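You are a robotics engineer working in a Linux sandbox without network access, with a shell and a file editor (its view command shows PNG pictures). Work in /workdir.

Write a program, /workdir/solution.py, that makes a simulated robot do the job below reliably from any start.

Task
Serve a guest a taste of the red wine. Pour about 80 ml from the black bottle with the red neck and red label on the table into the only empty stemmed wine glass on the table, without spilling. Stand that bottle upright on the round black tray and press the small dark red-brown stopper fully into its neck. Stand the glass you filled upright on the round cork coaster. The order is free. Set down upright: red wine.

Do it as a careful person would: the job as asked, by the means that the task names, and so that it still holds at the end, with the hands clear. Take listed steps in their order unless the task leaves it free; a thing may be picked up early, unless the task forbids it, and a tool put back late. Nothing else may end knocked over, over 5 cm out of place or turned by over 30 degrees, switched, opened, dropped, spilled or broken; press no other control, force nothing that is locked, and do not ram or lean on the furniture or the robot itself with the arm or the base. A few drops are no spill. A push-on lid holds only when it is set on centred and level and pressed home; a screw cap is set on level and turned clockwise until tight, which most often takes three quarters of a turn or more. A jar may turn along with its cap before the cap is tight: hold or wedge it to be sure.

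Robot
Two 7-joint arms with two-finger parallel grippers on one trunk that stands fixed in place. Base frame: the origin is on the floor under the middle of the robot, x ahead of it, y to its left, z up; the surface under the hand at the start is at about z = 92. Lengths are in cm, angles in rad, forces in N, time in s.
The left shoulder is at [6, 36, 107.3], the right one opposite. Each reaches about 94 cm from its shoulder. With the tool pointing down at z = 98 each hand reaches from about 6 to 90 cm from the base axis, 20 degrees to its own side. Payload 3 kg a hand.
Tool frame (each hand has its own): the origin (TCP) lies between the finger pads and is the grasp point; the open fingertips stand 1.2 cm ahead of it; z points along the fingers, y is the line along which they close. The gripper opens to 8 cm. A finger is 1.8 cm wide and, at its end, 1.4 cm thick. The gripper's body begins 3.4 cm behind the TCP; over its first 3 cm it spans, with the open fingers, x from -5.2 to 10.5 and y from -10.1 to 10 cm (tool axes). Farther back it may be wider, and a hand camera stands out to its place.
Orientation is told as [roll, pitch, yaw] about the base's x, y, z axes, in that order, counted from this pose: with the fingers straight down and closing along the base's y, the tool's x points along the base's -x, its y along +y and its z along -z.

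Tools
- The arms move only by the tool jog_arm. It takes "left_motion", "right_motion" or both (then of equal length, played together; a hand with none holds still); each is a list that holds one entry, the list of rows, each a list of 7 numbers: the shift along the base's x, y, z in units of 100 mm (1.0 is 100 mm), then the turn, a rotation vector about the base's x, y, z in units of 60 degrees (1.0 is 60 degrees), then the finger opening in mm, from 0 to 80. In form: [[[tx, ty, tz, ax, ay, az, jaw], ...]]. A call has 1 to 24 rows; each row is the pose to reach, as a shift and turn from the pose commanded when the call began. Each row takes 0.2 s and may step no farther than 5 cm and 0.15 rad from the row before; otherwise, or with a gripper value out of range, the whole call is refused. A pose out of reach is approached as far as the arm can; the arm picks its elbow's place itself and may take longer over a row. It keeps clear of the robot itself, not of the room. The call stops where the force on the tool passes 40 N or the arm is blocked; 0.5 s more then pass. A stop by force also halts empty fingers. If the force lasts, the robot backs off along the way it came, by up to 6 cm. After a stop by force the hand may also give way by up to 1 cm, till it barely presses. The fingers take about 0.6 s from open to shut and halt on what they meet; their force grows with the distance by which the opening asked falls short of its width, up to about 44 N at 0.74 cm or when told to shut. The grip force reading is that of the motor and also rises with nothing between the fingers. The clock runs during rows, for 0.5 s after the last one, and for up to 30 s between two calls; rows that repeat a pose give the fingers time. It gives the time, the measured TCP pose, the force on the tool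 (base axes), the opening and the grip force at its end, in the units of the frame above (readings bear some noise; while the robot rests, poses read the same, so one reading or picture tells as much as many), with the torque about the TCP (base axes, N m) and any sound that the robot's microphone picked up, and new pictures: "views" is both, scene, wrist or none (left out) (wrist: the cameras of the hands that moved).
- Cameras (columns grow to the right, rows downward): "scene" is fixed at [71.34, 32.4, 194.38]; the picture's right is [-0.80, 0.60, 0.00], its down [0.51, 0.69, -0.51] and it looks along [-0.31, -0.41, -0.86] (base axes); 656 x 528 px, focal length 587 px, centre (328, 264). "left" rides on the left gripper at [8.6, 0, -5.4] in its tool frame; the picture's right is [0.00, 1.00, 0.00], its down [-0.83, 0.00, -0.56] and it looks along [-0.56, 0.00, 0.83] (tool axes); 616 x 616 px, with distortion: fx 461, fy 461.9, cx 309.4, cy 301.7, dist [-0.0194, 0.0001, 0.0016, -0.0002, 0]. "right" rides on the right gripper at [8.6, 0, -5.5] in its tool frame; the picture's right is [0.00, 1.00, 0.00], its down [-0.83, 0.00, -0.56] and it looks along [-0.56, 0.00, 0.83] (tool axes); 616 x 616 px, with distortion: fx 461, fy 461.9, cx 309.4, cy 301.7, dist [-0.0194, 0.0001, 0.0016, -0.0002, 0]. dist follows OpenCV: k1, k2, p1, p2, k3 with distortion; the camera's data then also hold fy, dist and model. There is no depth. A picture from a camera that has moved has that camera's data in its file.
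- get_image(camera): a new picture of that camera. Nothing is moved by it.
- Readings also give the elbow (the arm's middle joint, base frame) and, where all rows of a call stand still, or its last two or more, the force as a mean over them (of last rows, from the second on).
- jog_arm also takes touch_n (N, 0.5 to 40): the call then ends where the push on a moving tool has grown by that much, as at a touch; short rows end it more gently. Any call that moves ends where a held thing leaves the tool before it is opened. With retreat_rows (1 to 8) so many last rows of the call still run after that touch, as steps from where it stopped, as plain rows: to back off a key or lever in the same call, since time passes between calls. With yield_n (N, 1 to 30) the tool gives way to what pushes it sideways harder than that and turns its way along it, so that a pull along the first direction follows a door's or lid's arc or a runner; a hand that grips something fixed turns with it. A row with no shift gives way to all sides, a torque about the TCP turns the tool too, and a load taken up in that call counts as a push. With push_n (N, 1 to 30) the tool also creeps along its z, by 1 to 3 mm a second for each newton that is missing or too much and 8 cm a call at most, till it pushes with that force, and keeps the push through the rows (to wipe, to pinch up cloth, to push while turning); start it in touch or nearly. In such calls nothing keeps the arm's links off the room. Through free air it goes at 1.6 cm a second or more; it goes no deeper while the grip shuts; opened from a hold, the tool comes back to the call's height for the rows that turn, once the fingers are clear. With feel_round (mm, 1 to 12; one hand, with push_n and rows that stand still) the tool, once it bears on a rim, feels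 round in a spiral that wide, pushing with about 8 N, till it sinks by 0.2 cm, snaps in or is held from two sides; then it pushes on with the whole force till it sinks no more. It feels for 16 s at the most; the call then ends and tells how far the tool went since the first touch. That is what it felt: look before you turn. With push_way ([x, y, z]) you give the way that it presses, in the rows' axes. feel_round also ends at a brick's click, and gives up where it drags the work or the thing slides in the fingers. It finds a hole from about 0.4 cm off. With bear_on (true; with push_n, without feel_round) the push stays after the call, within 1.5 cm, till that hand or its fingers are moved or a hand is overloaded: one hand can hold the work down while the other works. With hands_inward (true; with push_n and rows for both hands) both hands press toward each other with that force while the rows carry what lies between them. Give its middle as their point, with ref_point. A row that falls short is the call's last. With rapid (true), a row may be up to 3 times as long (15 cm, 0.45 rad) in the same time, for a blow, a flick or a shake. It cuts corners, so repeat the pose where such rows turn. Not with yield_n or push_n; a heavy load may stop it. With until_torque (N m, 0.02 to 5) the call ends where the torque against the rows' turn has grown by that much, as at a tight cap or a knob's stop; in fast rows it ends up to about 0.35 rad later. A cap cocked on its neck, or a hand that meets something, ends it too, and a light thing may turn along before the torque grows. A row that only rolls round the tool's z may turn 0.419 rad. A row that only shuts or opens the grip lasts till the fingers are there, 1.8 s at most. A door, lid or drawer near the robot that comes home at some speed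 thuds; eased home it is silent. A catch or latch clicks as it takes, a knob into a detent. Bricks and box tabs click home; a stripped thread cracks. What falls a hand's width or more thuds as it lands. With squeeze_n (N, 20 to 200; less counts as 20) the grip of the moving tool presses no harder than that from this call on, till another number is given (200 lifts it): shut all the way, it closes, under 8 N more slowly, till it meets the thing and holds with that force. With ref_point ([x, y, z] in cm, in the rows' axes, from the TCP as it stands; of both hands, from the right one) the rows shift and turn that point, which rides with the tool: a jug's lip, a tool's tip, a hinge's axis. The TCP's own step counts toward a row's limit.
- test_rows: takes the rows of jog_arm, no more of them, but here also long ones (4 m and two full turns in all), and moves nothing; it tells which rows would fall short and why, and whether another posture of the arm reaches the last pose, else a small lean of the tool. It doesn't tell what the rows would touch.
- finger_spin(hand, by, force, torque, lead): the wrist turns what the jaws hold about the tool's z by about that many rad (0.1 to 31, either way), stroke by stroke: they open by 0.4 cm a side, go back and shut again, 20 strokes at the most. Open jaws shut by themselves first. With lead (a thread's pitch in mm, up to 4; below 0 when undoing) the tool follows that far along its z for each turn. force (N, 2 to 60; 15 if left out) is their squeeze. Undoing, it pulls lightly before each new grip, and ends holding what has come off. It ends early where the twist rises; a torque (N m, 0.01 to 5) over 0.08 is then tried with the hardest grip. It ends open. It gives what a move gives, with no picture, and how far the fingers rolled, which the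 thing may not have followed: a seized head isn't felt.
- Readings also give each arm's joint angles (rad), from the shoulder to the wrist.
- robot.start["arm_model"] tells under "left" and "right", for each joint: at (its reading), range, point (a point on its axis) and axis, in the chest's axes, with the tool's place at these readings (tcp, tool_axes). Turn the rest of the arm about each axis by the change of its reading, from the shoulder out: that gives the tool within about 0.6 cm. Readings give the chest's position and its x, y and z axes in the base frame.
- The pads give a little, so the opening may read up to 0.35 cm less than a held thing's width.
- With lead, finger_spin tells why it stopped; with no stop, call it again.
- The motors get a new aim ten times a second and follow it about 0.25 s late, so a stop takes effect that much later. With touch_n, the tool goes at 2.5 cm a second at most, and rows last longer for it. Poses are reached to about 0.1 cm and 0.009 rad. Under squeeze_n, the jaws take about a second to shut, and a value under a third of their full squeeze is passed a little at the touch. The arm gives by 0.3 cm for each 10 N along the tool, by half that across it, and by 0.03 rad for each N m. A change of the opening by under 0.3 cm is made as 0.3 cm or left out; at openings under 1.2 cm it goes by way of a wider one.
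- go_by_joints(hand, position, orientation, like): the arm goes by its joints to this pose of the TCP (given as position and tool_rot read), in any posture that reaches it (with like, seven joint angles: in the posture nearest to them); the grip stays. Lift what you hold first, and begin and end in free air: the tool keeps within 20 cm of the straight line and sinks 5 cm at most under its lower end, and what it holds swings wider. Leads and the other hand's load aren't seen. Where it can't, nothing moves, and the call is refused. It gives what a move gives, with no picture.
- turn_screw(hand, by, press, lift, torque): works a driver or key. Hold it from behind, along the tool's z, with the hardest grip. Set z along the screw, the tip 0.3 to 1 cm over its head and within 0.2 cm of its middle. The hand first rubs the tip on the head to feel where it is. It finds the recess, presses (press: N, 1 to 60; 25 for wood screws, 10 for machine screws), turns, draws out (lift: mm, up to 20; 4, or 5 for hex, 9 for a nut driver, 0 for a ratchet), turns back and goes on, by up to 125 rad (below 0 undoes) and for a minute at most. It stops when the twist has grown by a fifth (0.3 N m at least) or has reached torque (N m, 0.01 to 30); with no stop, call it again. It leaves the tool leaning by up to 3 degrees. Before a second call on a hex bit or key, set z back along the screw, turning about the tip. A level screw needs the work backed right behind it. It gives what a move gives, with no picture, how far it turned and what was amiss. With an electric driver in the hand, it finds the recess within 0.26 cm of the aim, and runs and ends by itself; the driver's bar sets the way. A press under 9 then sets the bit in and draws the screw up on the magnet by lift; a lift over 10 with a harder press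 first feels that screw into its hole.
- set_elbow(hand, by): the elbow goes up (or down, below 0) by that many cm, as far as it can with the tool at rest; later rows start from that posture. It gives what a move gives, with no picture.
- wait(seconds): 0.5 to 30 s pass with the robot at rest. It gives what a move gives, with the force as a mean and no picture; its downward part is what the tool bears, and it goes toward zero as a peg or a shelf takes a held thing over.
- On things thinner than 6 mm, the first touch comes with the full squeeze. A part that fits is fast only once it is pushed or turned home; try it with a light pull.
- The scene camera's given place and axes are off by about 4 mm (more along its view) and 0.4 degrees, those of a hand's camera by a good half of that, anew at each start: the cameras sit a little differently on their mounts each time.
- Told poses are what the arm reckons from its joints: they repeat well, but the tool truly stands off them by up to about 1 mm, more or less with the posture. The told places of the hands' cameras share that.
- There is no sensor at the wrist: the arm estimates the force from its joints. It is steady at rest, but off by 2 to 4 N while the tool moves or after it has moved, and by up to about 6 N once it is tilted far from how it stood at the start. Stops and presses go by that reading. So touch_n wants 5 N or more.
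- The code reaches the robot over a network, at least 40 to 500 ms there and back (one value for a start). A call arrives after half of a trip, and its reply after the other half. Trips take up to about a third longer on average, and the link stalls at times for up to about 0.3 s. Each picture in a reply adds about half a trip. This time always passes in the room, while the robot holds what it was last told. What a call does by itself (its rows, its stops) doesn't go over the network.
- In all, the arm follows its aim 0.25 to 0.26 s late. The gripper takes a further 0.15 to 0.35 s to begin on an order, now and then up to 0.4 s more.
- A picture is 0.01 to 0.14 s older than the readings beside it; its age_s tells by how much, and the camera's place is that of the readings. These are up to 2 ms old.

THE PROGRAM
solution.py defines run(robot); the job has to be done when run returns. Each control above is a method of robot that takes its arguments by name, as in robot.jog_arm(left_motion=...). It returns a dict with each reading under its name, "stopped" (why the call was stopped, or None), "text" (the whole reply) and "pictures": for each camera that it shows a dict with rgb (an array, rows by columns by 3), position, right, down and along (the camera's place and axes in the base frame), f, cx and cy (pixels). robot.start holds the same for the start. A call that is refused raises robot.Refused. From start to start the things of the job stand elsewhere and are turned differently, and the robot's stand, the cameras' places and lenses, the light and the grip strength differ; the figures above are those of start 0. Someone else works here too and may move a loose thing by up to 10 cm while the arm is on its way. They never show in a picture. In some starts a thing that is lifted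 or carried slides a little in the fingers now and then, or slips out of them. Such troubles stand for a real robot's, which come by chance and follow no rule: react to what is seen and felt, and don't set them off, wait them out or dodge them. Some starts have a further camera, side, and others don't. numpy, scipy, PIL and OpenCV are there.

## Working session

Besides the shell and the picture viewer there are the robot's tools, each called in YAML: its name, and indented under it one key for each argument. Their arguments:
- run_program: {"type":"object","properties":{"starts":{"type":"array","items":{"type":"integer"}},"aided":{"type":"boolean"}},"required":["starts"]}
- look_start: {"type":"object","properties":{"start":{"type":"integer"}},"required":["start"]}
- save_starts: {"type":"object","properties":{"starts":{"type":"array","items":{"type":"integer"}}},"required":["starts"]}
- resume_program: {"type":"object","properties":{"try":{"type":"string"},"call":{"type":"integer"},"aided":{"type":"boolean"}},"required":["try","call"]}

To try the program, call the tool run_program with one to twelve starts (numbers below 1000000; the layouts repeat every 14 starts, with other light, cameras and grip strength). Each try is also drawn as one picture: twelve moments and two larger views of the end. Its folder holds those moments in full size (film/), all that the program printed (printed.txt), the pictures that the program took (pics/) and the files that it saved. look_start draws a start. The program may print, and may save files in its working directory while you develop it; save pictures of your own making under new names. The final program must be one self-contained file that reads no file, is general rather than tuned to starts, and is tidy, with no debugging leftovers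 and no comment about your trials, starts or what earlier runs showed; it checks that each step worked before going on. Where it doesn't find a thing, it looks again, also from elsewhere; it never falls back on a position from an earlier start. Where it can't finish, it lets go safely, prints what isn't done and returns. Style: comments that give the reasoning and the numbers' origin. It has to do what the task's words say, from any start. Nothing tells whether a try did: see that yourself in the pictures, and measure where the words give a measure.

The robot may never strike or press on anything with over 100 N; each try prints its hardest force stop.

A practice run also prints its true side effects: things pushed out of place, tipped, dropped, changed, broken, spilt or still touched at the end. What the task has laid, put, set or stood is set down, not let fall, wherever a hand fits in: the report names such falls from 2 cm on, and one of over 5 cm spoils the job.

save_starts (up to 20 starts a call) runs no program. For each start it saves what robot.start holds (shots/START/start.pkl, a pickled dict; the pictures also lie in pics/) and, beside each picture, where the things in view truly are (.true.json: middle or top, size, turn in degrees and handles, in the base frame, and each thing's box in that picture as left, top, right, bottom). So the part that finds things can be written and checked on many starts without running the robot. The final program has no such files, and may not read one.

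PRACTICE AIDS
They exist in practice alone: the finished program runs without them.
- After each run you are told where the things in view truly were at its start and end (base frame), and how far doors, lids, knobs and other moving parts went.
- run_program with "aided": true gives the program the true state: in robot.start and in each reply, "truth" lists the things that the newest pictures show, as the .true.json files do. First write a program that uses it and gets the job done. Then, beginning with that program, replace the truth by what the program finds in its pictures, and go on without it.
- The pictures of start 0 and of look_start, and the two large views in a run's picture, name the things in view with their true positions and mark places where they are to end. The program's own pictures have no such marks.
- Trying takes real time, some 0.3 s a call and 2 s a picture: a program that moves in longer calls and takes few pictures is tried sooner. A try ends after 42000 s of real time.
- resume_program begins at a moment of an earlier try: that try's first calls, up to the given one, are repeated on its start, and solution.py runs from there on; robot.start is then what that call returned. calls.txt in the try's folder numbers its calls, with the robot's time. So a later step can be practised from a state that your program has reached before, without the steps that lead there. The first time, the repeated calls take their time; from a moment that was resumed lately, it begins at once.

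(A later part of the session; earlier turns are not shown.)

```bash
cd /workdir/dev; cat src/c_find.py src/d_room.py
```

```text
# ---------------------------------------------------------------- finding things

# Every thing of the job is round and stands upright, so two numbers place it.
#   marks: (layer, height, inner radius, outer radius, wanted): that ring, seen in the plane
#          at that height, should show that layer (1) or not (0); "round" asks for edges
#          that run along the ring. They tell the thing from its neighbours.
#   parts: convex pieces whose outlines give the exact place.
#   least: the lowest score that is believed.
THINGS = {
    "tray": dict(
        marks=[("grey", 0.4, 0, 12, 1), ("wood", 2.4, 12.5, 14, 0), ("round", 2.4, 14.1, 14.5, 1)],
        parts=[[(2.4, 14.5)]], least=0.08),
    "coaster": dict(
        marks=[("bright", 0.6, 0, 4.6, 1), ("bright", 0.6, 5.4, 6.4, 0), ("round", 0.6, 4.8, 5.2, 1)],
        parts=[[(0, 5.0), (0.6, 5.0)]], least=0.07),
    "stopper": dict(
        marks=[("maroon", 3.4, 0, 1.3, 1), ("maroon", 2.6, 2.6, 3.4, 0), ("round", 3.4, 1.45, 1.75, 1)],
        parts=[[(1.7, 1.6), (3.4, 1.6)]], least=0.04),
    "bottle": dict(
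        marks=[("red", 28.6, 0, 0.7, 1), ("red", 30.4, 0, 0.7, 1), ("red", 29.5, 4.0, 5.0, 0), ("wood", 18, 0, 2.5, 0), ("round", 33.3, 1.3, 1.7, 1)],
        parts=[[(26.5, 1.52), (33.0, 1.56)], [(32.85, 1.6)], [(33.3, 0.95)]], least=0.008),
    "glass": dict(
        marks=[("round", 21.2, 3.15, 3.35, 1), ("round", 0.2, 3.7, 3.95, 1), ("wood", 11.5, 0, 2.5, 1), ("red", 11.5, 0, 2.5, 0)],
        parts=[[(21.2, 3.25)], GLASS_BOWL, GLASS_FOOT], least=0.009),
    # On the tray, grey shows through the bowl as well as wood, and the foot hardly shows.
    "moved glass": dict(
        marks=[("round", 21.2, 3.15, 3.35, 1), ("round", 14, 4.15, 4.55, 1), ("dark", 11.5, 0, 2.5, 0), ("red", 11.5, 0, 2.5, 0)],
        parts=[[(21.2, 3.25)], GLASS_BOWL, GLASS_FOOT], least=0.014),
    "filled glass": dict(
        marks=[("round", 21.2, 3.15, 3.35, 1), ("dark", 11.5, 0, 2.5, 1), ("red", 11.5, 0, 2.5, 0)],
        parts=[[(21.2, 3.25)], GLASS_BOWL, GLASS_BOWL[:4]], least=0.04),
    "stoppered bottle": dict(
        marks=[("red", 28.6, 0, 0.7, 1), ("red", 29.5, 4.0, 5.0, 0), ("maroon", 35.0, 0, 1.3, 1), ("round", 35.0, 1.45, 1.75, 1)],
        parts=[[(26.5, 1.52), (33.3, 1.52), (35.0, 1.6)], [(35.0, 1.6)]], least=0.008),
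}


def mark_map(views, mark, floor, box, step):
    """Mean over the views of how well one mark is met, for a thing at each place of the box."""
    layer, height, inner, outer, wanted = mark
    cells = int(outer / step) + 2
    offsets = grid((-cells, cells + 0.5, -cells, cells + 0.5), 1.0) * step
    radius = length(offsets)
    ring = (ramp(radius, inner - step, inner) * ramp(-radius, -outer - step, -outer)).astype(np.float32)
    ring /= ring.sum()
    spin = 2 * np.radians(bearing(offsets))
    places = grid(box, step)
    wider = places[0, 0] + (grid((0, places.shape[0] + 2 * cells, 0, places.shape[1] + 2 * cells), 1.0) - cells) * step

    def spread(image, kernel):
        return cv2.filter2D(image, -1, kernel.astype(np.float32))[cells:-cells, cells:-cells]

    total = cover = 0.0
    for view in views:
        pixels = view.project(at_height(wider, floor + height))
        free = sample(view.free, pixels)
        if layer == "round":
            # The edge direction as a doubled angle: light and dark lines count alike, and
            # straight wood grain cancels round the ring. 0.03 is the slope of mere grain.
            light = sample(view.layer("light"), pixels)
            gx, gy = cv2.Sobel(light, -1, 0, 1) / 8, cv2.Sobel(light, -1, 1, 0) / 8
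            weight = free / (blur(gx * gx + gy * gy, 0.8) + 0.03 ** 2)
            met = (spread(blur(gx * gx - gy * gy, 0.8) * weight, ring * np.cos(spin))
                   + spread(blur(2 * gx * gy, 0.8) * weight, ring * np.sin(spin)))
            met = cv2.dilate(met, np.ones((3, 3), np.uint8))    # views disagree by a cell
        else:
            shown = sample(view.layer(layer), pixels)
            met = spread((shown if wanted else 1 - shown) * free, ring)
        total, cover = total + met, cover + spread(free, ring)
    return np.maximum(total, 0) / (cover + 0.1 * len(views))


def outline(view, part, foot, lean=np.eye(3)):
    """Points on the edge of a convex part as this view sees it, and the edge's normals in pixels."""
    points = np.vstack([circle(height * UP, radius) for height, radius in part]) @ lean.T + foot
    pixels = view.project(points)
    corners = cv2.convexHull(pixels.astype(np.float32), returnPoints=False).ravel()
    corners = np.append(corners, corners[0])
    run = np.append(0, np.cumsum(length(np.diff(pixels[corners], axis=0))))
    even = np.linspace(0, run[-1], 100, endpoint=False)
    points = np.stack([np.interp(even, run, values) for values in points[corners].T], -1)
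    pixels = view.project(points)
    along = np.roll(pixels, -1, 0) - np.roll(pixels, 1, 0)
    return points, along[:, ::-1] * [1, -1] / (length(along)[:, None] + 1e-9)


def edge_fit(views, parts, foot, shifts, lean=np.eye(3)):
    """How sharply the views show the parts' outlines for the thing at foot plus each shift."""
    total = cover = 0.0
    for view in views:
        for part in parts:
            points, normals = outline(view, part, foot, lean)
            pixels = view.project(points + shifts[:, None])
            slope = view.layer("slope")
            gx, gy = sample(slope[..., :3], pixels), sample(slope[..., 3:], pixels)
            across = length(gx * normals[:, :1] + gy * normals[:, 1:])
            along = length(gx * normals[:, 1:] - gy * normals[:, :1])
            # Saturating, so that a few glints don't outweigh a faint but whole edge.
            edge = np.maximum(across - along, 0)
            free = sample(view.free, pixels)
            total, cover = total + (edge / (edge + 0.08) * free).sum(1), cover + free.sum(1)
    return total / (cover + 20)


def refine(views, parts, foot, reach=0.9, free_height=False):
    """The foot that fits the outlines best, by ever finer search, and the fit's quality."""
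    foot = np.array(foot, float)
    for span, count in ((reach, 13), (reach / 5, 7), (reach / 15, 7)):
        steps = np.linspace(-span, span, count)
        shifts = np.stack(np.meshgrid(steps, steps, steps if free_height else [0.0]), -1).reshape(-1, 3)
        fit = edge_fit(views, parts, foot, shifts)
        foot += shifts[fit.argmax()]
    return foot, fit.max()


def find(views, name, floor, box, taken=()):
    """The likeliest foot of a thing within the box and away from taken places, and its score."""
    thing = THINGS[name]
    # A glass's rim is a line of 2 pixels, so the search grid's cells may span 1.5 at most.
    top = max(mark[1] for mark in thing["marks"])
    middle = np.array([np.mean(box[:2]), np.mean(box[2:]), floor + top])
    step = np.clip(min(1.5 * length(view.eye - middle) / view.focal[0] for view in views), 0.06, 0.2)
    step = 0.2 if box == AREA else step
    score = np.prod([mark_map(views, mark, floor, box, step) for mark in thing["marks"]], 0)
    places, found = grid(box, step), []
    for place in taken:
        score[length(places - place[:2]) < 5] = 0
    for _ in range(4):
        best = np.unravel_index(score.argmax(), score.shape)
        foot, fit = refine(views, thing["parts"], at_height(places[best], floor), 4.5 * step)
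        found.append((foot, score[best] * fit))
        score[length(places - places[best]) < 2] = 0
    return max(found, key=lambda item: item[1])

# ---------------------------------------------------------------- keeping clear

# The hand as spheres (x, y, z, radius) in the tool frame: fingers, palm, camera, wrist.
HAND_BALLS = np.array([
    [0, 5, 0, 1.3], [0, -5, 0, 1.3], [0, 7.6, -5.8, 2.6], [0, -7.6, -5.8, 2.6], [0, 3.5, -6, 2.8],
    [0, -3.5, -6, 2.8], [-3.3, 0, -5.8, 2.2], [9.2, 0, -6.2, 2.2], [0, 0, -13, 5], [0, 0, -20, 5.5]])
# The loose things as upright cylinders (bottom, top, radius).
BULK = {"glass": [(0, 9, 3.85), (9, GLASS_H, 4.3)], "stopper": [(0, STOPPER_H, 1.6)],
        "bottle": [(0, 23, BOTTLE_R), (23, BOTTLE_H + 1.7, 1.7)]}
WANTED_GAP = 4.0


def load_balls(name, height, up):
    """Spheres in the tool frame for a thing that is held at that height; up is its axis there."""
    return [np.append((level - height) * up, radius) for bottom, top, radius in BULK[name]
            for level in np.linspace(bottom + radius, max(top - radius, bottom + radius), 3)]


class Room:
    """What stands on the table, and ways between it."""

    def __init__(self, views, at, floor, shoulders):
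        """Carve the space over the table: a spot with bare wood or the tray behind it in some view is empty."""
        self.at, self.floor, self.shoulders = at, floor, shoulders
        self.cells = grid(AREA, 1.0)
        heights = np.arange(38.0)
        spots = at_height(np.repeat(self.cells[:, :, None], len(heights), 2), floor + heights)
        seen, empty = 0, False
        for view in views:
            pixels = view.project(spots)
            shown = sample(view.free, pixels) > 0.99
            bare = np.maximum(view.layer("wood"), view.cover(circle(at["tray"] + 1.2 * UP, 15.5)))
            seen, empty = seen + shown, empty | shown & (sample(blur(bare, 3), pixels) > 0.9)
        full = (seen >= 2) & ~empty
        # High spots often have no table behind them; believe those that something below bears.
        borne = ndimage.binary_dilation(full[:, :, 12:16].any(2))
        full[:, :, 16:] = np.logical_and.accumulate(full[:, :, 16:] & borne[:, :, None], 2)
        full[:, :, :3] = False
        for name, radius in (("tray", 16), ("coaster", 8), ("stopper", 5), ("glass", 6.5), ("bottle", 6)):
            full[length(self.cells - at[name][:2]) < radius] = False
        self.distance = ndimage.distance_transform_edt(~full) if full.any() else np.full(full.shape, 99.0)

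    def crowding(self, hand, name, poses, load=()):
        """A cost for how near the hand at these poses comes to anything but the named thing.

        The poses share their dip and roll; load holds further spheres in the tool frame.
        """
        balls = np.vstack([HAND_BALLS, *load])
        level, radii = balls[:, :3] @ aim(0, *poses[0, 4:]).T, balls[:, 3]
        ahead, left = toward(poses[:, 3:4]), toward(poses[:, 3:4] + 90)
        centres = poses[:, None, :3] + at_height(ahead * level[:, :1] + left * level[:, 1:2], level[:, 2])
        cells = np.moveaxis(centres - [AREA[0], AREA[2], self.floor], -1, 0)
        to_clutter = ndimage.map_coordinates(self.distance, cells, order=1, mode="nearest") - radii
        # The job's own things, and the other arm's upright first link, are known for sure.
        solids = [(self.at[other], top, radius) for other in BULK if other != name for _, top, radius in BULK[other]]
        solids += [(place, 35, 8.0) for other, place in self.shoulders.items() if other != hand]
        to_known = np.min([np.maximum(length(centres[..., :2] - foot[:2]) - radius, centres[..., 2] - foot[2] - top)
                           for foot, top, radius in solids], 0) - radii
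        lack = [np.maximum(WANTED_GAP - gaps.min(1), 0) for gaps in (to_clutter, to_known)]
        return 0.3 * lack[0] ** 2 + lack[1] ** 2 + 50 * np.maximum(lack[1] - WANTED_GAP + 1, 0)

    def route(self, hand, name, start, end, height):
        """Poses along the shortest roomy way from start to end, for a thing held at that height."""
        def poses_at(places):
            gone, left = length(places - start[:2]), length(places - end[:2])
            share = (gone / (gone + left + 1e-9))[:, None]
            return np.hstack([places, (start + share * (end - start))[:, 2:]])

        places = self.cells.reshape(-1, 2)
        cost = 1 + self.crowding(hand, name, poses_at(places), load_balls(name, height, UP @ aim(*start[3:])))
        index = np.arange(len(places)).reshape(self.cells.shape[:2])
        inner = index[2:-2, 2:-2].ravel()
        steps = [(1, 0), (0, 1), (1, 1), (1, -1), (2, 1), (1, 2), (2, -1), (1, -2)]
        here = np.tile(inner, len(steps))
        there = np.concatenate([inner + dx * index.shape[1] + dy for dx, dy in steps])
        weights = length(places[here] - places[there]) * (cost[here] + cost[there])
        graph = sparse.csr_matrix((weights, (here, there)), shape=(len(places),) * 2)
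        first, last = (inner[length(places[inner] - pose[:2]).argmin()] for pose in (start, end))
        previous = dijkstra(graph, directed=False, indices=last, return_predecessors=True)[1]
        nodes = [first]
        while nodes[-1] != last:
            nodes.append(previous[nodes[-1]])
        way = np.vstack([start[:2], places[nodes[1:-1]], end[:2]])
        way[1:-1] = ndimage.gaussian_filter1d(way, 1.5, axis=0, mode="nearest")[1:-1]
        poses = poses_at(way)
        poses[0], poses[-1] = start, end
        return poses
```

```bash
cd /workdir/dev; cat src/e_arm.py
```

```text
# ---------------------------------------------------------------- arms

BENT_WRIST = 0.25       # rad of the sixth joint; a straighter wrist flips at the least turn


class Chain:
    """One arm's kinematics, to learn beforehand which poses it reaches and in what posture."""

    def __init__(self, start, hand):
        model = start["arm_model"][hand]
        chest, origin = np.array(start["chest axes"]).T, np.array(start["chest position"])
        self.rest, self.limits = np.array(model["at"]), np.array(model["range"]).T
        self.points = np.array(model["point"]) @ chest.T + origin
        self.axes = np.array(model["axis"]) @ chest.T
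        self.tcp = chest @ np.array(model["tcp"]) + origin
        self.tool = chest @ np.array(model["tool_axes"]).T
        self.shoulder = self.points[0]
        self.side = np.sign(self.shoulder[1])

    def outward(self, xy):
        """The heading from the shoulder to a place."""
        return bearing(np.asarray(xy) - self.shoulder[:2])

    def forward(self, joints):
        rotation, shift, points, axes = np.eye(3), np.zeros(3), [], []
        for point, axis, angle in zip(self.points, self.axes, joints - self.rest):
            points.append(rotation @ point + shift)
            axes.append(rotation @ axis)
            step = turn(axes[-1] * angle)
            rotation, shift = step @ rotation, step @ (shift - points[-1]) + points[-1]
        return rotation @ self.tcp + shift, rotation @ self.tool, np.array(points), np.array(axes)

    def solve(self, pose, seed):
        """Joint angles near the seed for a pose, 0.15 rad or more from every stop; else None."""
        joints, wanted = np.array(seed, float), aim(*pose[3:])
        low, high = self.limits[0] + 0.15, self.limits[1] - 0.15
        low[1] = -0.8                       # the robot refuses to lay its elbow farther back
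        low[3] = 0.6                        # the elbow straightens at 0.47 rad
        for _ in range(60):
            tcp, tool, points, axes = self.forward(joints)
            error = np.append((pose[:3] - tcp) / 30, turn_between(tool, wanted))
            if np.abs(error).max() < 3e-3:
                return joints
            jacobian = np.vstack([np.cross(axes, tcp - points).T / 30, axes.T])
            step = jacobian.T @ np.linalg.solve(jacobian @ jacobian.T + 2e-3 * np.eye(6), error)
            joints = np.clip(joints + step * min(1, 0.3 / np.abs(step).max()), low, high)
        return None

    def posture(self, poses):
        """Joint angles for the first pose from which the arm can go on through the others; else None."""
        out = np.radians(self.outward(poses[0][:2])) * np.sign(self.axes[0, 2])
        way = np.vstack([poses[0], *(np.linspace(start, end, 6)[1:] for start, end in zip(poses, poses[1:]))])
        found = []
        # The wrist bent down (camera up or down), or folded to either side for level fingers.
        for wrist in ((0, 1.4, -2.9), (0, 1.4, 0), (-2.1, 1.3, -0.6), (2.1, 1.3, 0.6)):
            chain = [[out, 0.0, 0.0, 1.8, *wrist]]
            for pose in way:
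                chain.append(self.solve(pose, chain[-1]))
                # A leap between two near poses means that the wrist would have to flip.
                if chain[-1] is None or len(chain) > 2 and np.abs(chain[-1] - chain[-2])[2::2].max() > 0.7:
                    break
            else:
                # A twisted upper arm (third joint) lowers the elbow toward the table.
                chain = np.array(chain)
                strain = np.abs(chain[1:, [2, 4]]).max(0) @ [1.0, 0.3] + 0.8 * (chain[1:, 5].min() < BENT_WRIST)
                found.append((strain, chain[1]))
        return min(found, key=lambda item: item[0])[1] if found else None

    def entry(self, poses):
        """Where a joint move should end to begin these poses, and in what posture; else None.

        Joint moves don't go near full stretch; there they end short, and rows do the rest.
        """
        for short in (0, 8, 16):
            entry = poses[0] - [*(short * toward(self.outward(poses[0][:2]))), 0, 0, 0, 0]
            posture = self.posture([entry, *poses])
            if posture is not None and posture[3] > 0.9:
                return entry, posture
        return None


class Slipped(Trouble):
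    """A held thing left the fingers."""


class Arms:
    """The robot's controls in terms of poses."""

    def __init__(self, robot):
        self.robot, self.readings = robot, robot.start
        self.chains = {hand: Chain(robot.start, hand) for hand in HANDS}
        self.mounts = {hand: Mount(robot.start["pictures"][hand], self.tool(hand)) for hand in HANDS}
        self.pose = {hand: np.append(self.tool(hand)[0], [0, 90, 0]) for hand in HANDS}
        self.jaw = {hand: 80 for hand in HANDS}
        self.held = {hand: None for hand in HANDS}      # the opening, while it holds something

    def call(self, control, **arguments):
        try:
            self.readings = getattr(self.robot, control)(**arguments)
        except self.robot.Refused as refusal:
            raise Trouble(f"{control} was refused: {refusal}") from None
        return self.readings["stopped"]

    def tool(self, hand):
        return np.array(self.readings[hand + "_position"]), axes_of(self.readings[hand + "_tool_rot"])

    def opening(self, hand):
        return self.readings[hand + "_grip_width"]

    def view(self, hand, picture):
        return View(picture, self.tool(hand), self.opening(hand), self.mounts[hand])

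    def look(self, hand, settle=True):
        if settle:
            self.call("wait", seconds=0.5)
        return self.view(hand, self.robot.get_image(camera=hand)["pictures"][hand])

    def rows(self, hand, poses, origin):
        """Poses as jog_arm's rows: shifts in units of 10 cm, turns in units of 60 degrees."""
        return [[[*map(float, (pose[:3] - origin[0]) / 10),
                  *map(float, turn_between(origin[1], aim(*pose[3:])) / np.radians(60)), self.jaw[hand]]
                 for pose in poses]]

    def check_hold(self, hand):
        if self.held[hand] is not None and self.opening(hand) < self.held[hand] - 1.0:
            self.held[hand] = None
            raise Slipped(f"the {hand} hand lost its hold")

    def follow(self, hand, way, pace=3.0, spin=6.0, **options):
        """Move through poses, easing in and out, by at most pace cm and spin degrees a row.

        Returns whether a touch that was asked for ended the move.
        """
        way = np.vstack([np.append(self.tool(hand)[0], self.pose[hand][3:]), way])
        steps = np.diff(way, axis=0)
        effort = np.maximum(length(steps[:, :3]) / pace, np.abs(steps[:, 3:]).sum(1) / spin)
        effort = np.append(0, np.cumsum(effort + 1e-6))
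        while effort[-1] > 0:
            # A call has 24 rows, and easing makes the middle ones 1.5 times as long as the mean.
            reach = min(effort[-1], 16)
            share = np.linspace(0, 1, int(np.ceil(1.5 * reach)) + 1)[1:]
            marks = reach * share ** 2 * (3 - 2 * share)
            poses = np.stack([np.interp(marks, effort, values) for values in way.T], -1)
            stopped = self.call("jog_arm", **{hand + "_motion": self.rows(hand, poses, self.tool(hand))}, **options)
            place, axes = self.tool(hand)
            misses = [length(pose[:3] - place) + 20 * length(turn_between(axes, aim(*pose[3:]))) for pose in poses]
            self.pose[hand] = np.append(place, poses[np.argmin(misses)][3:]) if stopped or misses[-1] > 1.5 else poses[-1]
            if stopped and self.held[hand] is not None:
                self.call("wait", seconds=0.5)          # lets the jaws shut if they are empty
            self.check_hold(hand)
            if stopped and "touch_n" in options:
                return True
            if stopped or misses[-1] > 1.5:
                raise Trouble(f"the {hand} arm didn't get there: {stopped or 'it fell short'}")
            effort -= reach
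        return False

    def shift(self, hand, by, **options):
        return self.follow(hand, [self.pose[hand] + np.append(by, [0, 0, 0])], **options)

    def nudge(self, hand, pose):
        """One short row, counted from the last aim so that the arm's small errors don't add up."""
        origin = self.pose[hand][:3], aim(*self.pose[hand][3:])
        stopped = self.call("jog_arm", **{hand + "_motion": self.rows(hand, [pose], origin)})
        self.pose[hand] = pose
        self.check_hold(hand)
        if stopped:
            raise Trouble(f"the {hand} arm was stopped: {stopped}")

    def swing(self, hand, place, axes, posture, splits=2):
        """A move by the joints. One that the robot refuses as too sweeping is made in halves."""
        try:
            self.readings = self.robot.go_by_joints(hand=hand, position=place.tolist(),
                                                    orientation=rpy_of(axes).tolist(), like=posture.tolist())
        except self.robot.Refused:
            middle = (posture + self.readings[hand + "_joint angles"]) / 2
            halfway, turned = self.chains[hand].forward(middle)[:2]
            halfway[2] = (place[2] + self.tool(hand)[0][2]) / 2
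            return (splits > 0 and self.swing(hand, halfway, turned, middle, splits - 1)
                    and self.swing(hand, place, axes, posture, splits - 1))
        if self.readings["stopped"]:
            self.pose[hand] = pose_of(*self.tool(hand))
            raise Trouble(f"the {hand} arm was stopped: {self.readings['stopped']}")
        return True

    def travel(self, hand, poses):
        """Go through free air to the first pose, in a posture that suits all of them."""
        entry, posture = self.chains[hand].entry(poses) or (None, None)
        if entry is None or not self.swing(hand, entry[:3], aim(*entry[3:]), posture):
            self.pose[hand] = pose_of(*self.tool(hand))
            raise Trouble(f"the {hand} arm finds no way to {np.round(poses[0][:3])}")
        self.pose[hand] = entry
        if length(entry - poses[0]) > 1:
            self.follow(hand, poses[:1])

    def settle(self, hand, xy):
        """Take out the 1 mm by which the arm misses its aim, going by its own readings."""
        for _ in range(4):
            miss = xy - self.tool(hand)[0][:2]
            if length(miss) < 0.04:
                break
            self.nudge(hand, self.pose[hand] + [*(0.7 * miss), 0, 0, 0, 0])
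        self.pose[hand] = pose_at(self.tool(hand)[0], self.pose[hand])

    def push(self, hand, force, rows):
        """Press straight down and ease off again. Returns the TCP's height and whether a snap was heard."""
        before = self.readings[hand + "_wrist_force"][2]
        self.stand(hand, rows, push_n=force, push_way=[0, 0, -1])
        height, snap = self.tool(hand)[0][2], "snap" in str(self.readings.get("heard"))
        # The push stays after the call, the aim lying 0.55 mm under the tool for each newton.
        self.pose[hand] = pose_at(self.tool(hand)[0], self.pose[hand])
        ease = 0.055 * np.clip(self.readings[hand + "_wrist_force"][2] - before, 0, force)
        self.nudge(hand, self.pose[hand] + [0, 0, ease, 0, 0, 0])
        self.pose[hand] = pose_at(self.tool(hand)[0], self.pose[hand])
        return height, snap

    def stand(self, hand, rows, **options):
        """Rows that keep the pose: time for the fingers, or for a push."""
        return self.call("jog_arm", **{hand + "_motion": [[[0, 0, 0, 0, 0, 0, self.jaw[hand]]] * rows]}, **options)

    def grip(self, hand, squeeze, width):
        """Shut the jaws on something of that width; they open again if it isn't there."""
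        self.jaw[hand] = 0
        self.stand(hand, 3, squeeze_n=squeeze)
        if abs(self.opening(hand) - width) > 0.5:
            found = self.opening(hand)
            self.release(hand)
            raise Trouble(f"the {hand} jaws shut to {found} cm, not to {width} cm")
        self.held[hand] = self.opening(hand)

    def release(self, hand):
        self.jaw[hand], self.held[hand] = 80, None
        for _ in range(3):
            self.stand(hand, 2)
            if self.opening(hand) > 7.85:
                break
```

```bash
cd /workdir/dev; cat src/f_pour.py
```

```text
# ---------------------------------------------------------------- pouring

SERVING = 80.0      # ml
# What the bowl holds (ml) up to a height, from its outline.
CAPACITY = np.array([(9.5, 0), (10, 6), (11, 29), (12, 64.5), (13, 109), (14, 159), (15, 212)])
# The mouth's way: tilt, how far left of the glass's axis, and height. It comes in over the
# rim before any wine can run, and stays 1 cm short because the stream arcs forward.
MOUTH_WAY = np.array([(0, -13.6, 36.6), (30, -6, 34.6), (55, -1, 26.4), (70, -1, 24.8), (90, -1.2, 23.8)])
BODY_GRIP = 12.6    # about the filled bottle's centre of mass; the palm then clears the tray's rim
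DRY_TILT = 75.0     # even a full bottle keeps its wine up to about 80 degrees
EYE_LEVEL = 12.9    # just over the wine's surface, which then shows as a line
NECK = [(27.2, 1.52), (33.3, 1.52)]


class Gauge:
    """Reads the wine in the glass from how far up the bowl has darkened."""

    def __init__(self, view, foot):
        self.heights = np.arange(9.6, 15, 0.04)
        radii = np.interp(self.heights, *np.transpose(GLASS_BOWL))
        across = at_height(toward(bearing(foot - view.eye) + 90), 0.0)
        spread = radii[:, None] * np.linspace(-0.75, 0.75, 61)
        self.points = foot + self.heights[:, None, None] * UP + spread[..., None] * across
        self.empty = self.light(view)
        # Where the room behind the bowl is as dark as wine, nothing can be told.
        self.weight = ramp(self.empty, 3.6, 4.3)

    def light(self, view):
        return sample(blur(view.log.mean(2), 1.0), view.project(self.points))

    def read(self, view):
        darker = ramp(self.empty - self.light(view), 0.2, 0.6)
        votes = ((darker - 0.5) * self.weight).mean(1)
        level = self.heights[np.append(0, np.cumsum(votes))[:-1].argmax()]
        return np.interp(level - 0.1, *CAPACITY.T)


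class Pour:
    """The right hand tilts the bottle to the left over the glass; the left hand's camera watches."""

    def __init__(self, job):
        self.job, self.arms = job, job.arms
        self.mouth = np.array([BOTTLE_H - BODY_GRIP, 0, 0.5])       # in the right tool's frame
        # With level fingers the right wrist rolls freely only when turned some 38 degrees outward.
        self.heading = self.arms.chains["right"].outward(job.at["tray"][:2] + [0, -6]) - 38

    @property
    def tilt(self):
        return 180 - self.arms.pose["right"][5]

    def pose(self, tilt):
        left, height = (np.interp(tilt, MOUTH_WAY[:, 0], values) for values in MOUTH_WAY.T[1:])
        mouth = self.job.at["glass"] + at_height(left * toward(self.heading + 90), height)
        return np.append(mouth - aim(self.heading, 0, 180 - tilt) @ self.mouth, [self.heading, 0, 180 - tilt])

    def tilt_to(self, tilt, spin=4.0):
        self.arms.follow("right", [self.pose(angle) for angle in np.linspace(self.tilt, tilt, 20)[1:]], spin=spin)

    def take_bottle(self):
        """Grasp the bottle round its body with level fingers, coming from behind."""
        job, arms = self.job, self.arms

        def pose(back, height=BODY_GRIP):
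            return np.append(job.at["bottle"] + at_height(-back * toward(self.heading), height), [self.heading, 0, 180])

        planned = job.at["bottle"]
        arms.travel("right", [pose(8, TRANSIT - 4), pose(8), pose(0.5), self.pose(45), self.pose(90)])
        arms.follow("right", [pose(8)], pace=4.5)
        job.confirm("left", "tray", "glass", "bottle")
        if length(job.at["bottle"] - planned) > 1.5:
            raise Trouble("the bottle was moved")
        # The body fills the jaws to 2.5 mm a side, so this hand's own camera has the last word.
        view = arms.look("right", settle=False)
        job.at["bottle"] = refine([view], [[(0, BOTTLE_R), (21, BOTTLE_R)]], job.at["bottle"], 0.7)[0]
        job.note("bottle", job.at["bottle"], 0, True)
        arms.follow("right", [pose(6)])
        if arms.follow("right", [pose(0.5)], pace=1.0, touch_n=7):
            raise Trouble("the hand met the bottle on its way round it")
        arms.grip("right", 200, 2 * BOTTLE_R)
        job.load["right"] = "bottle", BODY_GRIP, arms.pose["right"].copy()

    def watch(self):
        """Bring the left camera to the wine's level, 27 cm from the glass."""
        job, arms, choices = self.job, self.arms, []
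        # From 60 degrees to the right, the bottle is never behind the bowl.
        for offset in (-60, -52, -68, -44, -76):
            heading = self.heading + offset
            eye = job.at["glass"] + at_height(-27 * toward(heading), EYE_LEVEL)
            pose = np.append(eye - aim(heading, 36, 0) @ arms.mounts["left"].place, [heading, 36, 0])
            way = [pose + [0, 0, 26, 0, 0, 0], pose]
            if arms.chains["left"].entry(way):
                choices.append((job.room.crowding("left", None, pose[None])[0] + abs(offset + 60) / 8, way))
        if not choices:
            raise Trouble("the left camera can't be brought beside the glass")
        way = min(choices, key=lambda choice: choice[0])[1]
        arms.travel("left", way)
        arms.follow("left", way[1:], pace=4.0)
        return arms.look("left")

    def find_mouth(self, view, reach):
        """Where the mouth is in the right tool's frame; the bottle can only slide between the pads."""
        place, axes = self.arms.tool("right")
        lean = axes[:, [1, 2, 0]]
        foot = place + axes @ self.mouth - BOTTLE_H * axes[:, 0]
        slides = grid((-reach, reach + 0.01, -reach, reach + 0.01), 0.15).reshape(-1, 2)
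        shifts = slides @ axes[:, [0, 2]].T
        foil = foot + np.linspace(27.8, 31.8, 9)[:, None] * axes[:, 0]
        red = sample(view.layer("red"), view.project(foil + shifts[:, None])).mean(1)
        score = red * edge_fit([view], [NECK, NECK[1:]], foot, shifts, lean)
        self.job.note("mouth", self.mouth + np.insert(slides[score.argmax()], 1, 0), score.max(), True)
        return self.mouth + np.insert(slides[score.argmax()], 1, 0), score.max()

    def flow(self, gauge):
        """Tilt on by the gauge's readings, till the wine on its way will make up the serving."""
        arms, job, times, amounts = self.arms, self.job, [], []
        while self.tilt < 99:
            view = arms.look("left", settle=False)
            times.append(arms.readings["clock"])
            amounts.append(gauge.read(view))
            job.poured = amounts[-1]
            cycle = min(np.diff(times)[-3:], default=1.0)
            rate = max(amounts[-1] - np.interp(times[-1] - 2, times, amounts), 0) / 2
            job.note("flow", np.array([times[-1], self.tilt, amounts[-1], rate]), 0, True)
            if amounts[-1] + rate * (0.4 + 1.1 * cycle) >= SERVING:
                return
            wanted = np.clip((SERVING - amounts[-1]) / 4, 3, 7)
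            step = np.clip(cycle * (0.05 * (wanted - rate) + rate / 45), -0.5, 0.5)
            arms.nudge("right", self.pose(self.tilt + step))
        raise Trouble("the bottle has run dry")

    def run(self):
        job, arms = self.job, self.arms
        job.overlook("left", "tray")
        self.take_bottle()
        view = self.watch()
        job.note("glass", *refine([view], THINGS["glass"]["parts"], job.at["glass"], 0.8, True), True)
        arms.follow("right", [self.pose(0)], pace=1.0)
        try:
            self.tilt_to(DRY_TILT)
            view = arms.look("left")
            self.find_mouth(view, 3.0)
            gauge = Gauge(view, job.at["glass"])
            self.flow(gauge)
            self.tilt_to(DRY_TILT, spin=8.0)
            arms.call("wait", seconds=1.5)
            job.poured = gauge.read(arms.look("left"))
            job.note("poured", np.array([job.poured]), 0, True)
        finally:
            if job.poured > 20:
                job.kind["glass"] = "filled glass"
            if arms.held["right"] is not None:
                self.tilt_to(0)
        arms.follow("right", [job.load["right"][2] + [0, 0, 2, 0, 0, 0]])
        job.put("right")
        job.rise("left")
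        job.confirm("left", "tray", "glass", "bottle")
```

```bash
cd /workdir/dev; cat src/g_job.py
```

```text
# ---------------------------------------------------------------- the job

# How each thing is taken from above.
#   height: of the TCP; width: what the jaws then read; touch: the force that ends a set-down.
#   looks: places (back, up) from the grasp where the hand stops to look on its way in.
# The glass is taken just under its rim, where it is narrow enough for the 8 cm jaws,
# and only with 25 N. The camera is on top there, so that it looks down on the rim.
GRIPS = {
    "glass": dict(hands=("left", "right"), height=GLASS_H - 0.7, dips=(60, 75, 45, 35), roll=180,
                  squeeze=25, width=7.35, touch=5, looks=[(0, 14), (0, 4.5)]),
    "bottle": dict(hands=("right", "left"), height=29.5, dips=(15,), roll=180,
                   squeeze=200, width=3.0, touch=10, looks=[(4, 8), (4, 0)]),
    "stopper": dict(hands=("left", "right"), height=STOPPER_H - 0.6, dips=(90, 80, 100, 70), roll=0,
                    squeeze=200, width=3.1, touch=5, looks=[(0, 20), (0, 6.9)]),
}
SUPPORT = {"tray": TRAY_FLOOR, "coaster": COASTER_H}
TRANSIT = 46.0      # TCP height for long moves: they may sink 5 cm, and the hand still clears the bottle
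CARRY = 4.5         # a carried foot passes over the tray's 2.4 cm rim, yet hasn't far to fall
MOVED_BY = 13.0     # others move a thing by 10 cm at most
# Where glass and bottle stand on the tray (ahead, left of its middle, as the pouring hand
# sees it). The floor has 12.6 cm radius, and the 20 cm wide palms need 14 cm between them.
ON_TRAY = {"glass": (1.0, 7.6), "bottle": (-1.0, -6.0)}
HOVER = 3.5         # the plug over the mouth: the mouth is then where the stopper's top was at the last look
MOUTH = [[(33.3, 0.95)], [(32.85, 1.6), (33.15, 1.55), (33.35, 1.35)]]      # the black bore and the lip
PLUG = [(0, 0.77), (0.3, 0.92), (PLUG_H, 0.92)]
FINGERTIP = 1.2     # ahead of the TCP


class Job:
    def __init__(self, robot):
        self.arms = Arms(robot)
        self.at = {}                        # each thing's foot
        self.floor = TABLE_Z
        self.room = None
        self.surveys = 0
        self.kind = {name: name for name in ("tray", "coaster", "stopper", "bottle", "glass")}
        self.load = {}                      # hand: (thing, the height it is held at, the pose it was lifted from)
        self.grasp, self.failed = None, []  # the latest grasp planned, and those that came to nothing
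        self.poured, self.corked = 0.0, False

    # ------------------------------------------------------------ looking

    def survey(self):
        """Look at the whole table from above; each further survey looks from other places."""
        arms, z = self.arms, self.floor + TRANSIT
        aside = 6 * toward(130 * self.surveys) * (self.surveys > 0)
        views = {hand: [] for hand in HANDS}
        if self.surveys == 0:
            views = {hand: [arms.view(hand, arms.robot.start["pictures"][hand])] for hand in HANDS}
        self.surveys += 1
        for hand, x, y, heading, dip in (("left", 46, 24, 0, 70), ("right", 46, -22, 0, 70), ("right", 66, -26, 0, 54),
                                         ("left", 66, 24, 0, 54), ("left", 62, 0, -20, 54)):
            arms.travel(hand, [np.array([x + aside[0], y + aside[1], z + 2, heading, dip, 180])])
            views[hand].append(arms.look(hand, settle=False))
            if (hand, x) == ("right", 66):
                self.park("right")
        for hand in HANDS:
            arms.mounts[hand].calibrate(views[hand])
        views = views["left"] + views["right"]
        for name in self.kind:
            if not self.locate(name, views, anywhere=self.kind[name] == name):
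                raise Trouble(f"the {name} wasn't found")
            if name == "tray" and self.room is None:
                # Triangulation is good to 0.5 cm, so only a clear difference overrules the told height.
                seen = refine(views, THINGS[name]["parts"], self.at[name], 2.5, free_height=True)[0]
                if abs(seen[2] - self.floor) > 1.0:
                    self.floor, self.at[name] = seen[2], seen
        self.room = Room(views, self.at, self.floor, {hand: arms.chains[hand].shoulder for hand in HANDS})

    def ground(self, xy):
        """The height of what a thing standing at this place stands on."""
        for name, radius in (("tray", 12.6), ("coaster", 5.0)):
            if name in self.at and length(xy - self.at[name][:2]) < radius:
                return self.floor + SUPPORT[name]
        return self.floor

    def locate(self, name, views, anywhere=False):
        """Find a thing in these views, near its last place or anywhere, and note where it is."""
        kind, box, floor, taken = self.kind[name], AREA, self.floor, []
        if not anywhere:
            x, y, floor = self.at[name]
            box = (x - MOVED_BY, x + MOVED_BY, y - MOVED_BY, y + MOVED_BY)
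            taken = [self.at["bottle"]] if name == "glass" else []
        foot, score = find(views, kind, floor, box, taken)
        if name not in SUPPORT and self.ground(foot[:2]) != floor:
            foot = refine(views, THINGS[kind]["parts"], at_height(foot[:2], self.ground(foot[:2])))[0]
        found = score >= THINGS[kind]["least"]
        self.note(name, foot, score, found)
        if found:
            self.at[name] = foot
        return found

    def note(self, *a): pass

    def park(self, hand):
        """Swing an idle arm out to its own side."""
        chain = self.arms.chains[hand]
        heading = 62.0 * chain.side
        pose = np.array([*(chain.shoulder[:2] + 40 * toward(heading)), self.floor + TRANSIT, heading, 60, 180])
        if length(pose[:3] - self.arms.tool(hand)[0]) > 2:
            self.arms.travel(hand, [pose])

    def overlook(self, hand, name):
        """A slanting view of a thing's place, in which a bowl doesn't hide what it stands on."""
        chain, xy = self.arms.chains[hand], self.at[name][:2]
        for offset in np.array([-25, 0, -50, 25, -75, 50, -100]) * chain.side:
            heading = chain.outward(xy) + offset
            pose = np.array([*(xy - 17 * toward(heading)), self.floor + TRANSIT, heading, 90, 0])
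            if length(pose[:3] - self.arms.tool(hand)[0]) < 1.5:
                return self.arms.look(hand, settle=False)
            if chain.entry([pose]):
                self.arms.travel(hand, [pose])
                return self.arms.look(hand)
        raise Trouble(f"the {hand} camera can't be brought over the {name}")

    def confirm(self, hand, target, *names):
        """Look at the tray or coaster and at what should stand on it."""
        view = self.overlook(hand, target)
        for name in (target, *names):
            if not self.locate(name, [view]):
                raise Trouble(f"the {name} isn't to be seen where it was")

    # ------------------------------------------------------------ taking and setting down

    def stances(self, hand, name, foot):
        """The poses within reach that hold a thing with its foot there, each with its cost."""
        grip, chain, found = GRIPS[name], self.arms.chains[hand], []
        # The fingers point outward from the shoulder, turned by an offset. The wrist has
        # most freedom with level fingers turned by 40 degrees, and with steep ones by 15.
        offsets, easiest = np.arange(-60.0, 61, 15), (40 if name == "bottle" else 15) * chain.side
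        for dip in grip["dips"]:
            poses = np.array([[*(foot + grip["height"] * UP), chain.outward(foot[:2]) + offset, dip, grip["roll"]]
                              for offset in offsets])
            costs = self.room.crowding(hand, name, poses) + ((offsets - easiest) / 40) ** 2 + abs(dip - grip["dips"][0]) / 30
            for failed in self.failed:
                costs += 3 * (length(poses - failed) < 8)
            for cost, pose in zip(costs, poses):
                joints = chain.posture([pose]) if cost < 40 else None
                if joints is not None:
                    found.append((cost + 5 * (joints[5] < BENT_WRIST) + 3 * abs(joints[2]), pose))
        return found

    def approach(self, name, pose):
        """The way in to a grasp: a pose at transit height, then those for looking."""
        way = [pose + [*(-back * toward(pose[3])), up, 0, 0, 0] for back, up in GRIPS[name]["looks"]]
        return [pose_at(at_height(way[0][:2], self.floor + TRANSIT), pose)] + way

    def plan(self, name, goal):
        """A hand and the poses by which it takes a thing and brings it over the goal."""
        over, plans = at_height(goal[:2], max(goal[2], self.floor + CARRY)), []
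        for hand in GRIPS[name]["hands"]:
            grasps, ends = self.stances(hand, name, self.at[name]), self.stances(hand, name, over)
            pairs = [(cost + more, grasp, end) for cost, grasp in grasps for more, end in ends if grasp[4] == end[4]]
            for cost, grasp, end in sorted(pairs, key=lambda pair: pair[0])[:40]:
                way = [self.approach(name, grasp)[0], grasp, end]
                if self.arms.chains[hand].entry(way):
                    plans.append((cost, hand, way))
                    break
            if plans and plans[0][0] < 8:       # roomy enough: the second hand needn't be asked
                break
        if not plans:
            raise Trouble(f"no hand can bring the {name} to its place")
        return min(plans, key=lambda plan: plan[0])[1:]

    def take(self, name, goal):
        """Grasp a thing, looking again and again on the way in.

        Returns the hand that holds it and the pose that would hold it over the goal.
        """
        arms, grip = self.arms, GRIPS[name]
        for _ in range(4):
            hand, way = self.plan(name, goal)
            other = HANDS[hand == "left"]
            if name == "bottle":
                self.overlook(other, "tray")        # a held bottle hides the tray from its own camera
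            else:
                self.park(other)
            self.grasp = way[1]
            arms.travel(hand, way)
            if self.home_in(hand, name, way[1]):
                arms.grip(hand, grip["squeeze"], grip["width"])
                self.load[hand] = name, grip["height"], arms.pose[hand].copy()
                return hand, way[-1]
            self.rise(hand)
        raise Trouble(f"the {name} keeps moving")

    def home_in(self, hand, name, grasp):
        """Bring the open jaws round a thing; False if it has moved so far that a new plan is due."""
        def grasp_now():
            return np.append(self.at[name] + GRIPS[name]["height"] * UP, grasp[3:])

        last = len(GRIPS[name]["looks"])
        for stage in [*range(last), last, last, last]:
            before = self.at[name]
            pose = self.approach(name, grasp_now())[stage]
            if length(pose[:3] - self.arms.pose[hand][:3]) > 0.1:
                self.arms.follow(hand, [pose])
            if not self.locate(name, [self.arms.look(hand)]):
                raise Trouble(f"the {name} isn't to be seen under the hand")
            if length(self.at[name][:2] - grasp[:2]) > 2.5:
                return False
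            if stage == last and length(self.at[name] - before) < 0.2:
                break
        if self.arms.follow(hand, [self.approach(name, grasp_now())[last], grasp_now()], pace=1.0, touch_n=7):
            raise Trouble(f"the hand met something on its way round the {name}")
        return True

    def rise(self, hand):
        """Take an empty hand up to transit height; level fingers first draw back from what is between them."""
        arms, chain, pose = self.arms, self.arms.chains[hand], self.arms.pose[hand]
        if pose[2] > self.floor + TRANSIT - 1:
            return
        if pose[4] < 30:
            pose = pose - [*(7 * toward(pose[3])), 0, 0, 0, 0]
            arms.follow(hand, [pose])
        # Far out, the arm only gets that high by coming in as well, once it is over the bottle's top.
        for inward in (0, 4, 8, 12, 16, 20):
            top = pose_at(at_height(pose[:2] - inward * toward(chain.outward(pose[:2])), self.floor + TRANSIT), pose)
            joints = chain.solve(top, arms.readings[hand + "_joint angles"])
            if joints is not None and joints[3] > 0.9:
                break
        arms.follow(hand, [pose_at(at_height(pose[:2], max(pose[2], top[2] - 8)), pose), top], pace=4.5)

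    def sag(self, hand):
        """How far the load has sunk in the fingers since it was grasped, by the hand's own camera."""
        name = self.load[hand][0]
        view = self.arms.look(hand, settle=False)
        sags = np.arange(-2, 4.6, 0.07)
        aside = at_height(grid((-0.15, 0.2, -0.15, 0.2), 0.15).reshape(-1, 1, 2), 0.0)
        fit = edge_fit([view], THINGS[self.kind[name]]["parts"], view.tool[0] - GRIPS[name]["height"] * UP,
                       (aside - sags[:, None] * UP).reshape(-1, 3))
        sag = sags[fit.argmax() % len(sags)]
        self.note("sag", np.array([sag]), fit.max(), True)
        return sag

    def lift(self, hand, to):
        """Lift the load till its foot is at that height, and see that it has come along."""
        name, height, origin = self.load[hand]
        self.arms.shift(hand, (to + height - self.arms.pose[hand][2]) * UP, pace=1.0)
        sag = self.sag(hand)
        self.load[hand] = name, height + sag, origin
        if sag > 1.2:
            raise Slipped(f"the {name} slid {sag:.1f} cm through the fingers")

    def carry(self, hand, end, short=0.0):
        """Take the load to a pose, or to that far short of it, round whatever stands in the way."""
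        name, height, _ = self.load[hand]
        way = self.room.route(hand, name, self.arms.pose[hand], end, height)
        way = way[length(way[:, :2] - end[:2]) >= short]
        if len(way):
            self.arms.follow(hand, way, pace=2.5, spin=4.0)

    def put(self, hand):
        """Sink the load till it stands, let go and withdraw."""
        arms = self.arms
        name, height, _ = self.load[hand]
        xy = arms.pose[hand][:2]
        drop = arms.pose[hand][2] - height - self.floor + 1.0
        if not arms.shift(hand, -drop * UP, pace=0.45, touch_n=GRIPS[name]["touch"]):
            raise Trouble(f"the {name} met nothing to stand on")
        # A touch far too early means a rim or some other thing under the foot.
        if arms.tool(hand)[0][2] - height - self.ground(xy) > 1.8:
            raise Trouble(f"something is in the way under the {name}")
        self.at[name] = at_height(xy, self.ground(xy))
        if self.kind[name] == "glass":
            self.kind[name] = "moved glass"
        arms.release(hand)
        del self.load[hand]
        self.rise(hand)

    def bring(self, name, target, offset, tolerance):
        """See to it that the glass or bottle stands on the target, at that offset from its middle."""
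        arms = self.arms

        def goal():
            return self.at[target] + at_height(offset, SUPPORT[target])

        for _ in range(4):
            if length(self.at[name] - goal()) < tolerance:
                return
            hand, end = self.take(name, goal())
            watcher = HANDS[hand == "left"] if name == "bottle" else hand
            # Within the tray there is no rim to get over.
            within = target == "tray" and length(self.at[name] - self.at[target]) < 9
            clear = self.floor + (2.5 if within else CARRY)
            self.lift(hand, clear)
            # Look again from 13 cm off, before the rim and before the load hides the target, and over it.
            for short in (13, 0, 0, 0):
                end[:3] = at_height(goal()[:2], arms.pose[hand][2])
                self.carry(hand, end, short)
                if short:
                    self.load[hand] = name, GRIPS[name]["height"] + self.sag(hand), self.load[hand][2]
                    arms.shift(hand, max(clear + self.load[hand][1] - end[2], 0) * UP)
                self.locate(target, [arms.look(watcher)])
                if not short and length(goal()[:2] - end[:2]) < 0.5:
                    break
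            self.put(hand)
            self.confirm(watcher, target, name)
        raise Trouble(f"the {name} doesn't stay on the {target}")

    def let_go(self):
        """After a trouble: stand any load where it was taken from, and bring both hands up."""
        arms = self.arms
        for hand in HANDS[::-1]:
            try:
                if arms.held[hand] is not None:
                    name, height, origin = self.load[hand]
                    over = origin.copy()
                    over[2] = max(self.floor + CARRY + height, arms.pose[hand][2])
                    arms.shift(hand, (over[2] - arms.pose[hand][2]) * UP)
                    self.carry(hand, over)
                    arms.follow(hand, [origin + [0, 0, 2.5, 0, 0, 0]])
                    self.put(hand)
            except Slipped as trouble:
                print(trouble)
            arms.release(hand)
            self.load.pop(hand, None)
            self.rise(hand)

    # ------------------------------------------------------------ the steps

    def serve(self):
        """Bring glass and bottle to the tray, and pour."""
        pour = Pour(self)
        # The tall bottle would bar the glass's way; it goes first only if it crowds the glass.
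        crowded = length(self.at["bottle"] - self.at["glass"]) < 17
        for name in ("bottle", "glass") if crowded else ("glass", "bottle"):
            ahead, left = ON_TRAY[name]
            self.bring(name, "tray", ahead * toward(pour.heading) + left * toward(pour.heading + 90), 1.2)
        pour.run()

    def plug_miss(self, view, depth):
        """How far the bore lies from the tip of the plug, which hangs that far under the TCP.

        Both are found in one picture, so the camera's own errors drop out.
        """
        tip, free = view.tool[0] - depth * UP, view.free
        head = np.vstack([circle(tip + height * UP, 1.7) for height in (1.6, STOPPER_H)])
        view.free = free * (1 - view.cover(head))
        tip = refine([view], [PLUG], tip, 0.3)[0]
        view.free = free * (1 - view.cover(np.vstack([head, circle(tip, 1.0)])))
        self.at["bottle"] = refine([view], MOUTH, self.at["bottle"], 0.5)[0]
        self.note("plug", np.append(tip - view.tool[0], self.at["bottle"][:2] - tip[:2]), 0, True)
        return self.at["bottle"][:2] - tip[:2]

    def insert(self, hand):
        """Push the held stopper into the neck. The bore forgives 1 mm, and the bottle is
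        too light to feel round on, so after a miss the plug is lifted and aimed anew."""
        arms, height = self.arms, GRIPS["stopper"]["height"]
        lip, depth = self.at["bottle"][2] + BOTTLE_H, height
        for attempt in range(12):
            view = arms.look(hand)
            if not self.locate("bottle", [view]):
                raise Trouble("the bottle's mouth isn't to be seen")
            off = at_height(self.at["bottle"][:2] - view.tool[0][:2], 0.0)
            if length(off) > 0.8:
                arms.shift(hand, off)
                continue
            # Should the pictures mislead, later attempts are spread round their aim.
            xy = view.tool[0][:2] + self.plug_miss(view, depth) + 0.13 * toward(137.0 * attempt) * (attempt > 3)
            if not arms.follow(hand, [pose_at(at_height(xy, lip + height + 1.3), arms.pose[hand])], pace=1.0, touch_n=6):
                arms.follow(hand, [pose_at(at_height(xy, lip + depth + 0.5), arms.pose[hand])], pace=0.4, touch_n=6)
                arms.settle(hand, xy)
            for _ in range(3):
                level, snap = arms.push(hand, 25, 12)
                sunk = height + self.sag(hand) - (level - lip)
                self.note("pushed", np.array([level - lip, sunk]), snap, True)
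                # A plug that is 1 cm in stands by itself; one that has only begun is pushed on.
                if snap or sunk > 1.0 and level - lip < depth - 1.0:
                    return
                if sunk < 0.4:
                    break
            depth = level - lip                     # it stood on the lip, however it has slid
            arms.shift(hand, HOVER * UP, pace=1.0)
        raise Trouble("the stopper doesn't go into the neck")

    def press_home(self, hand):
        """Press on the stopper's top with shut fingers, and check its seat by their height."""
        arms = self.arms
        top = self.at["bottle"] + (BOTTLE_H + STOPPER_H - PLUG_H + FINGERTIP) * UP
        arms.follow(hand, [pose_at(top + 2 * UP, arms.pose[hand])])
        arms.jaw[hand] = 0
        arms.stand(hand, 3)
        proud = arms.push(hand, 30, 18)[0] - top[2]
        self.note("proud", np.array([proud]), 0, True)
        arms.shift(hand, 2 * UP)
        arms.release(hand)
        if abs(proud) > 0.3:
            raise Trouble(f"the stopper's top is {proud:.1f} cm off its seat")

    def stopper(self):
        """Set the stopper into the neck of the bottle on the tray and press it home."""
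        arms = self.arms
        self.bring("bottle", "tray", np.zeros(2), 8.5)
        hand, end = self.take("stopper", self.at["bottle"] + (BOTTLE_H + HOVER) * UP)
        self.lift(hand, self.floor + CARRY)
        arms.shift(hand, (end[2] - arms.pose[hand][2]) * UP)
        self.carry(hand, end)
        self.insert(hand)
        arms.release(hand)
        del self.load[hand], self.kind["stopper"]
        self.kind["bottle"] = "stoppered bottle"
        self.at["stopper"] = self.at["bottle"] + (BOTTLE_H - PLUG_H) * UP
        self.press_home(hand)
        self.corked = True
        self.rise(hand)

    def deliver(self):
        """Take the glass to the coaster, and give the bottle the middle of the tray."""
        self.bring("glass", "coaster", np.zeros(2), 0.8)
        self.bring("bottle", "tray", np.zeros(2), 2.0)
```

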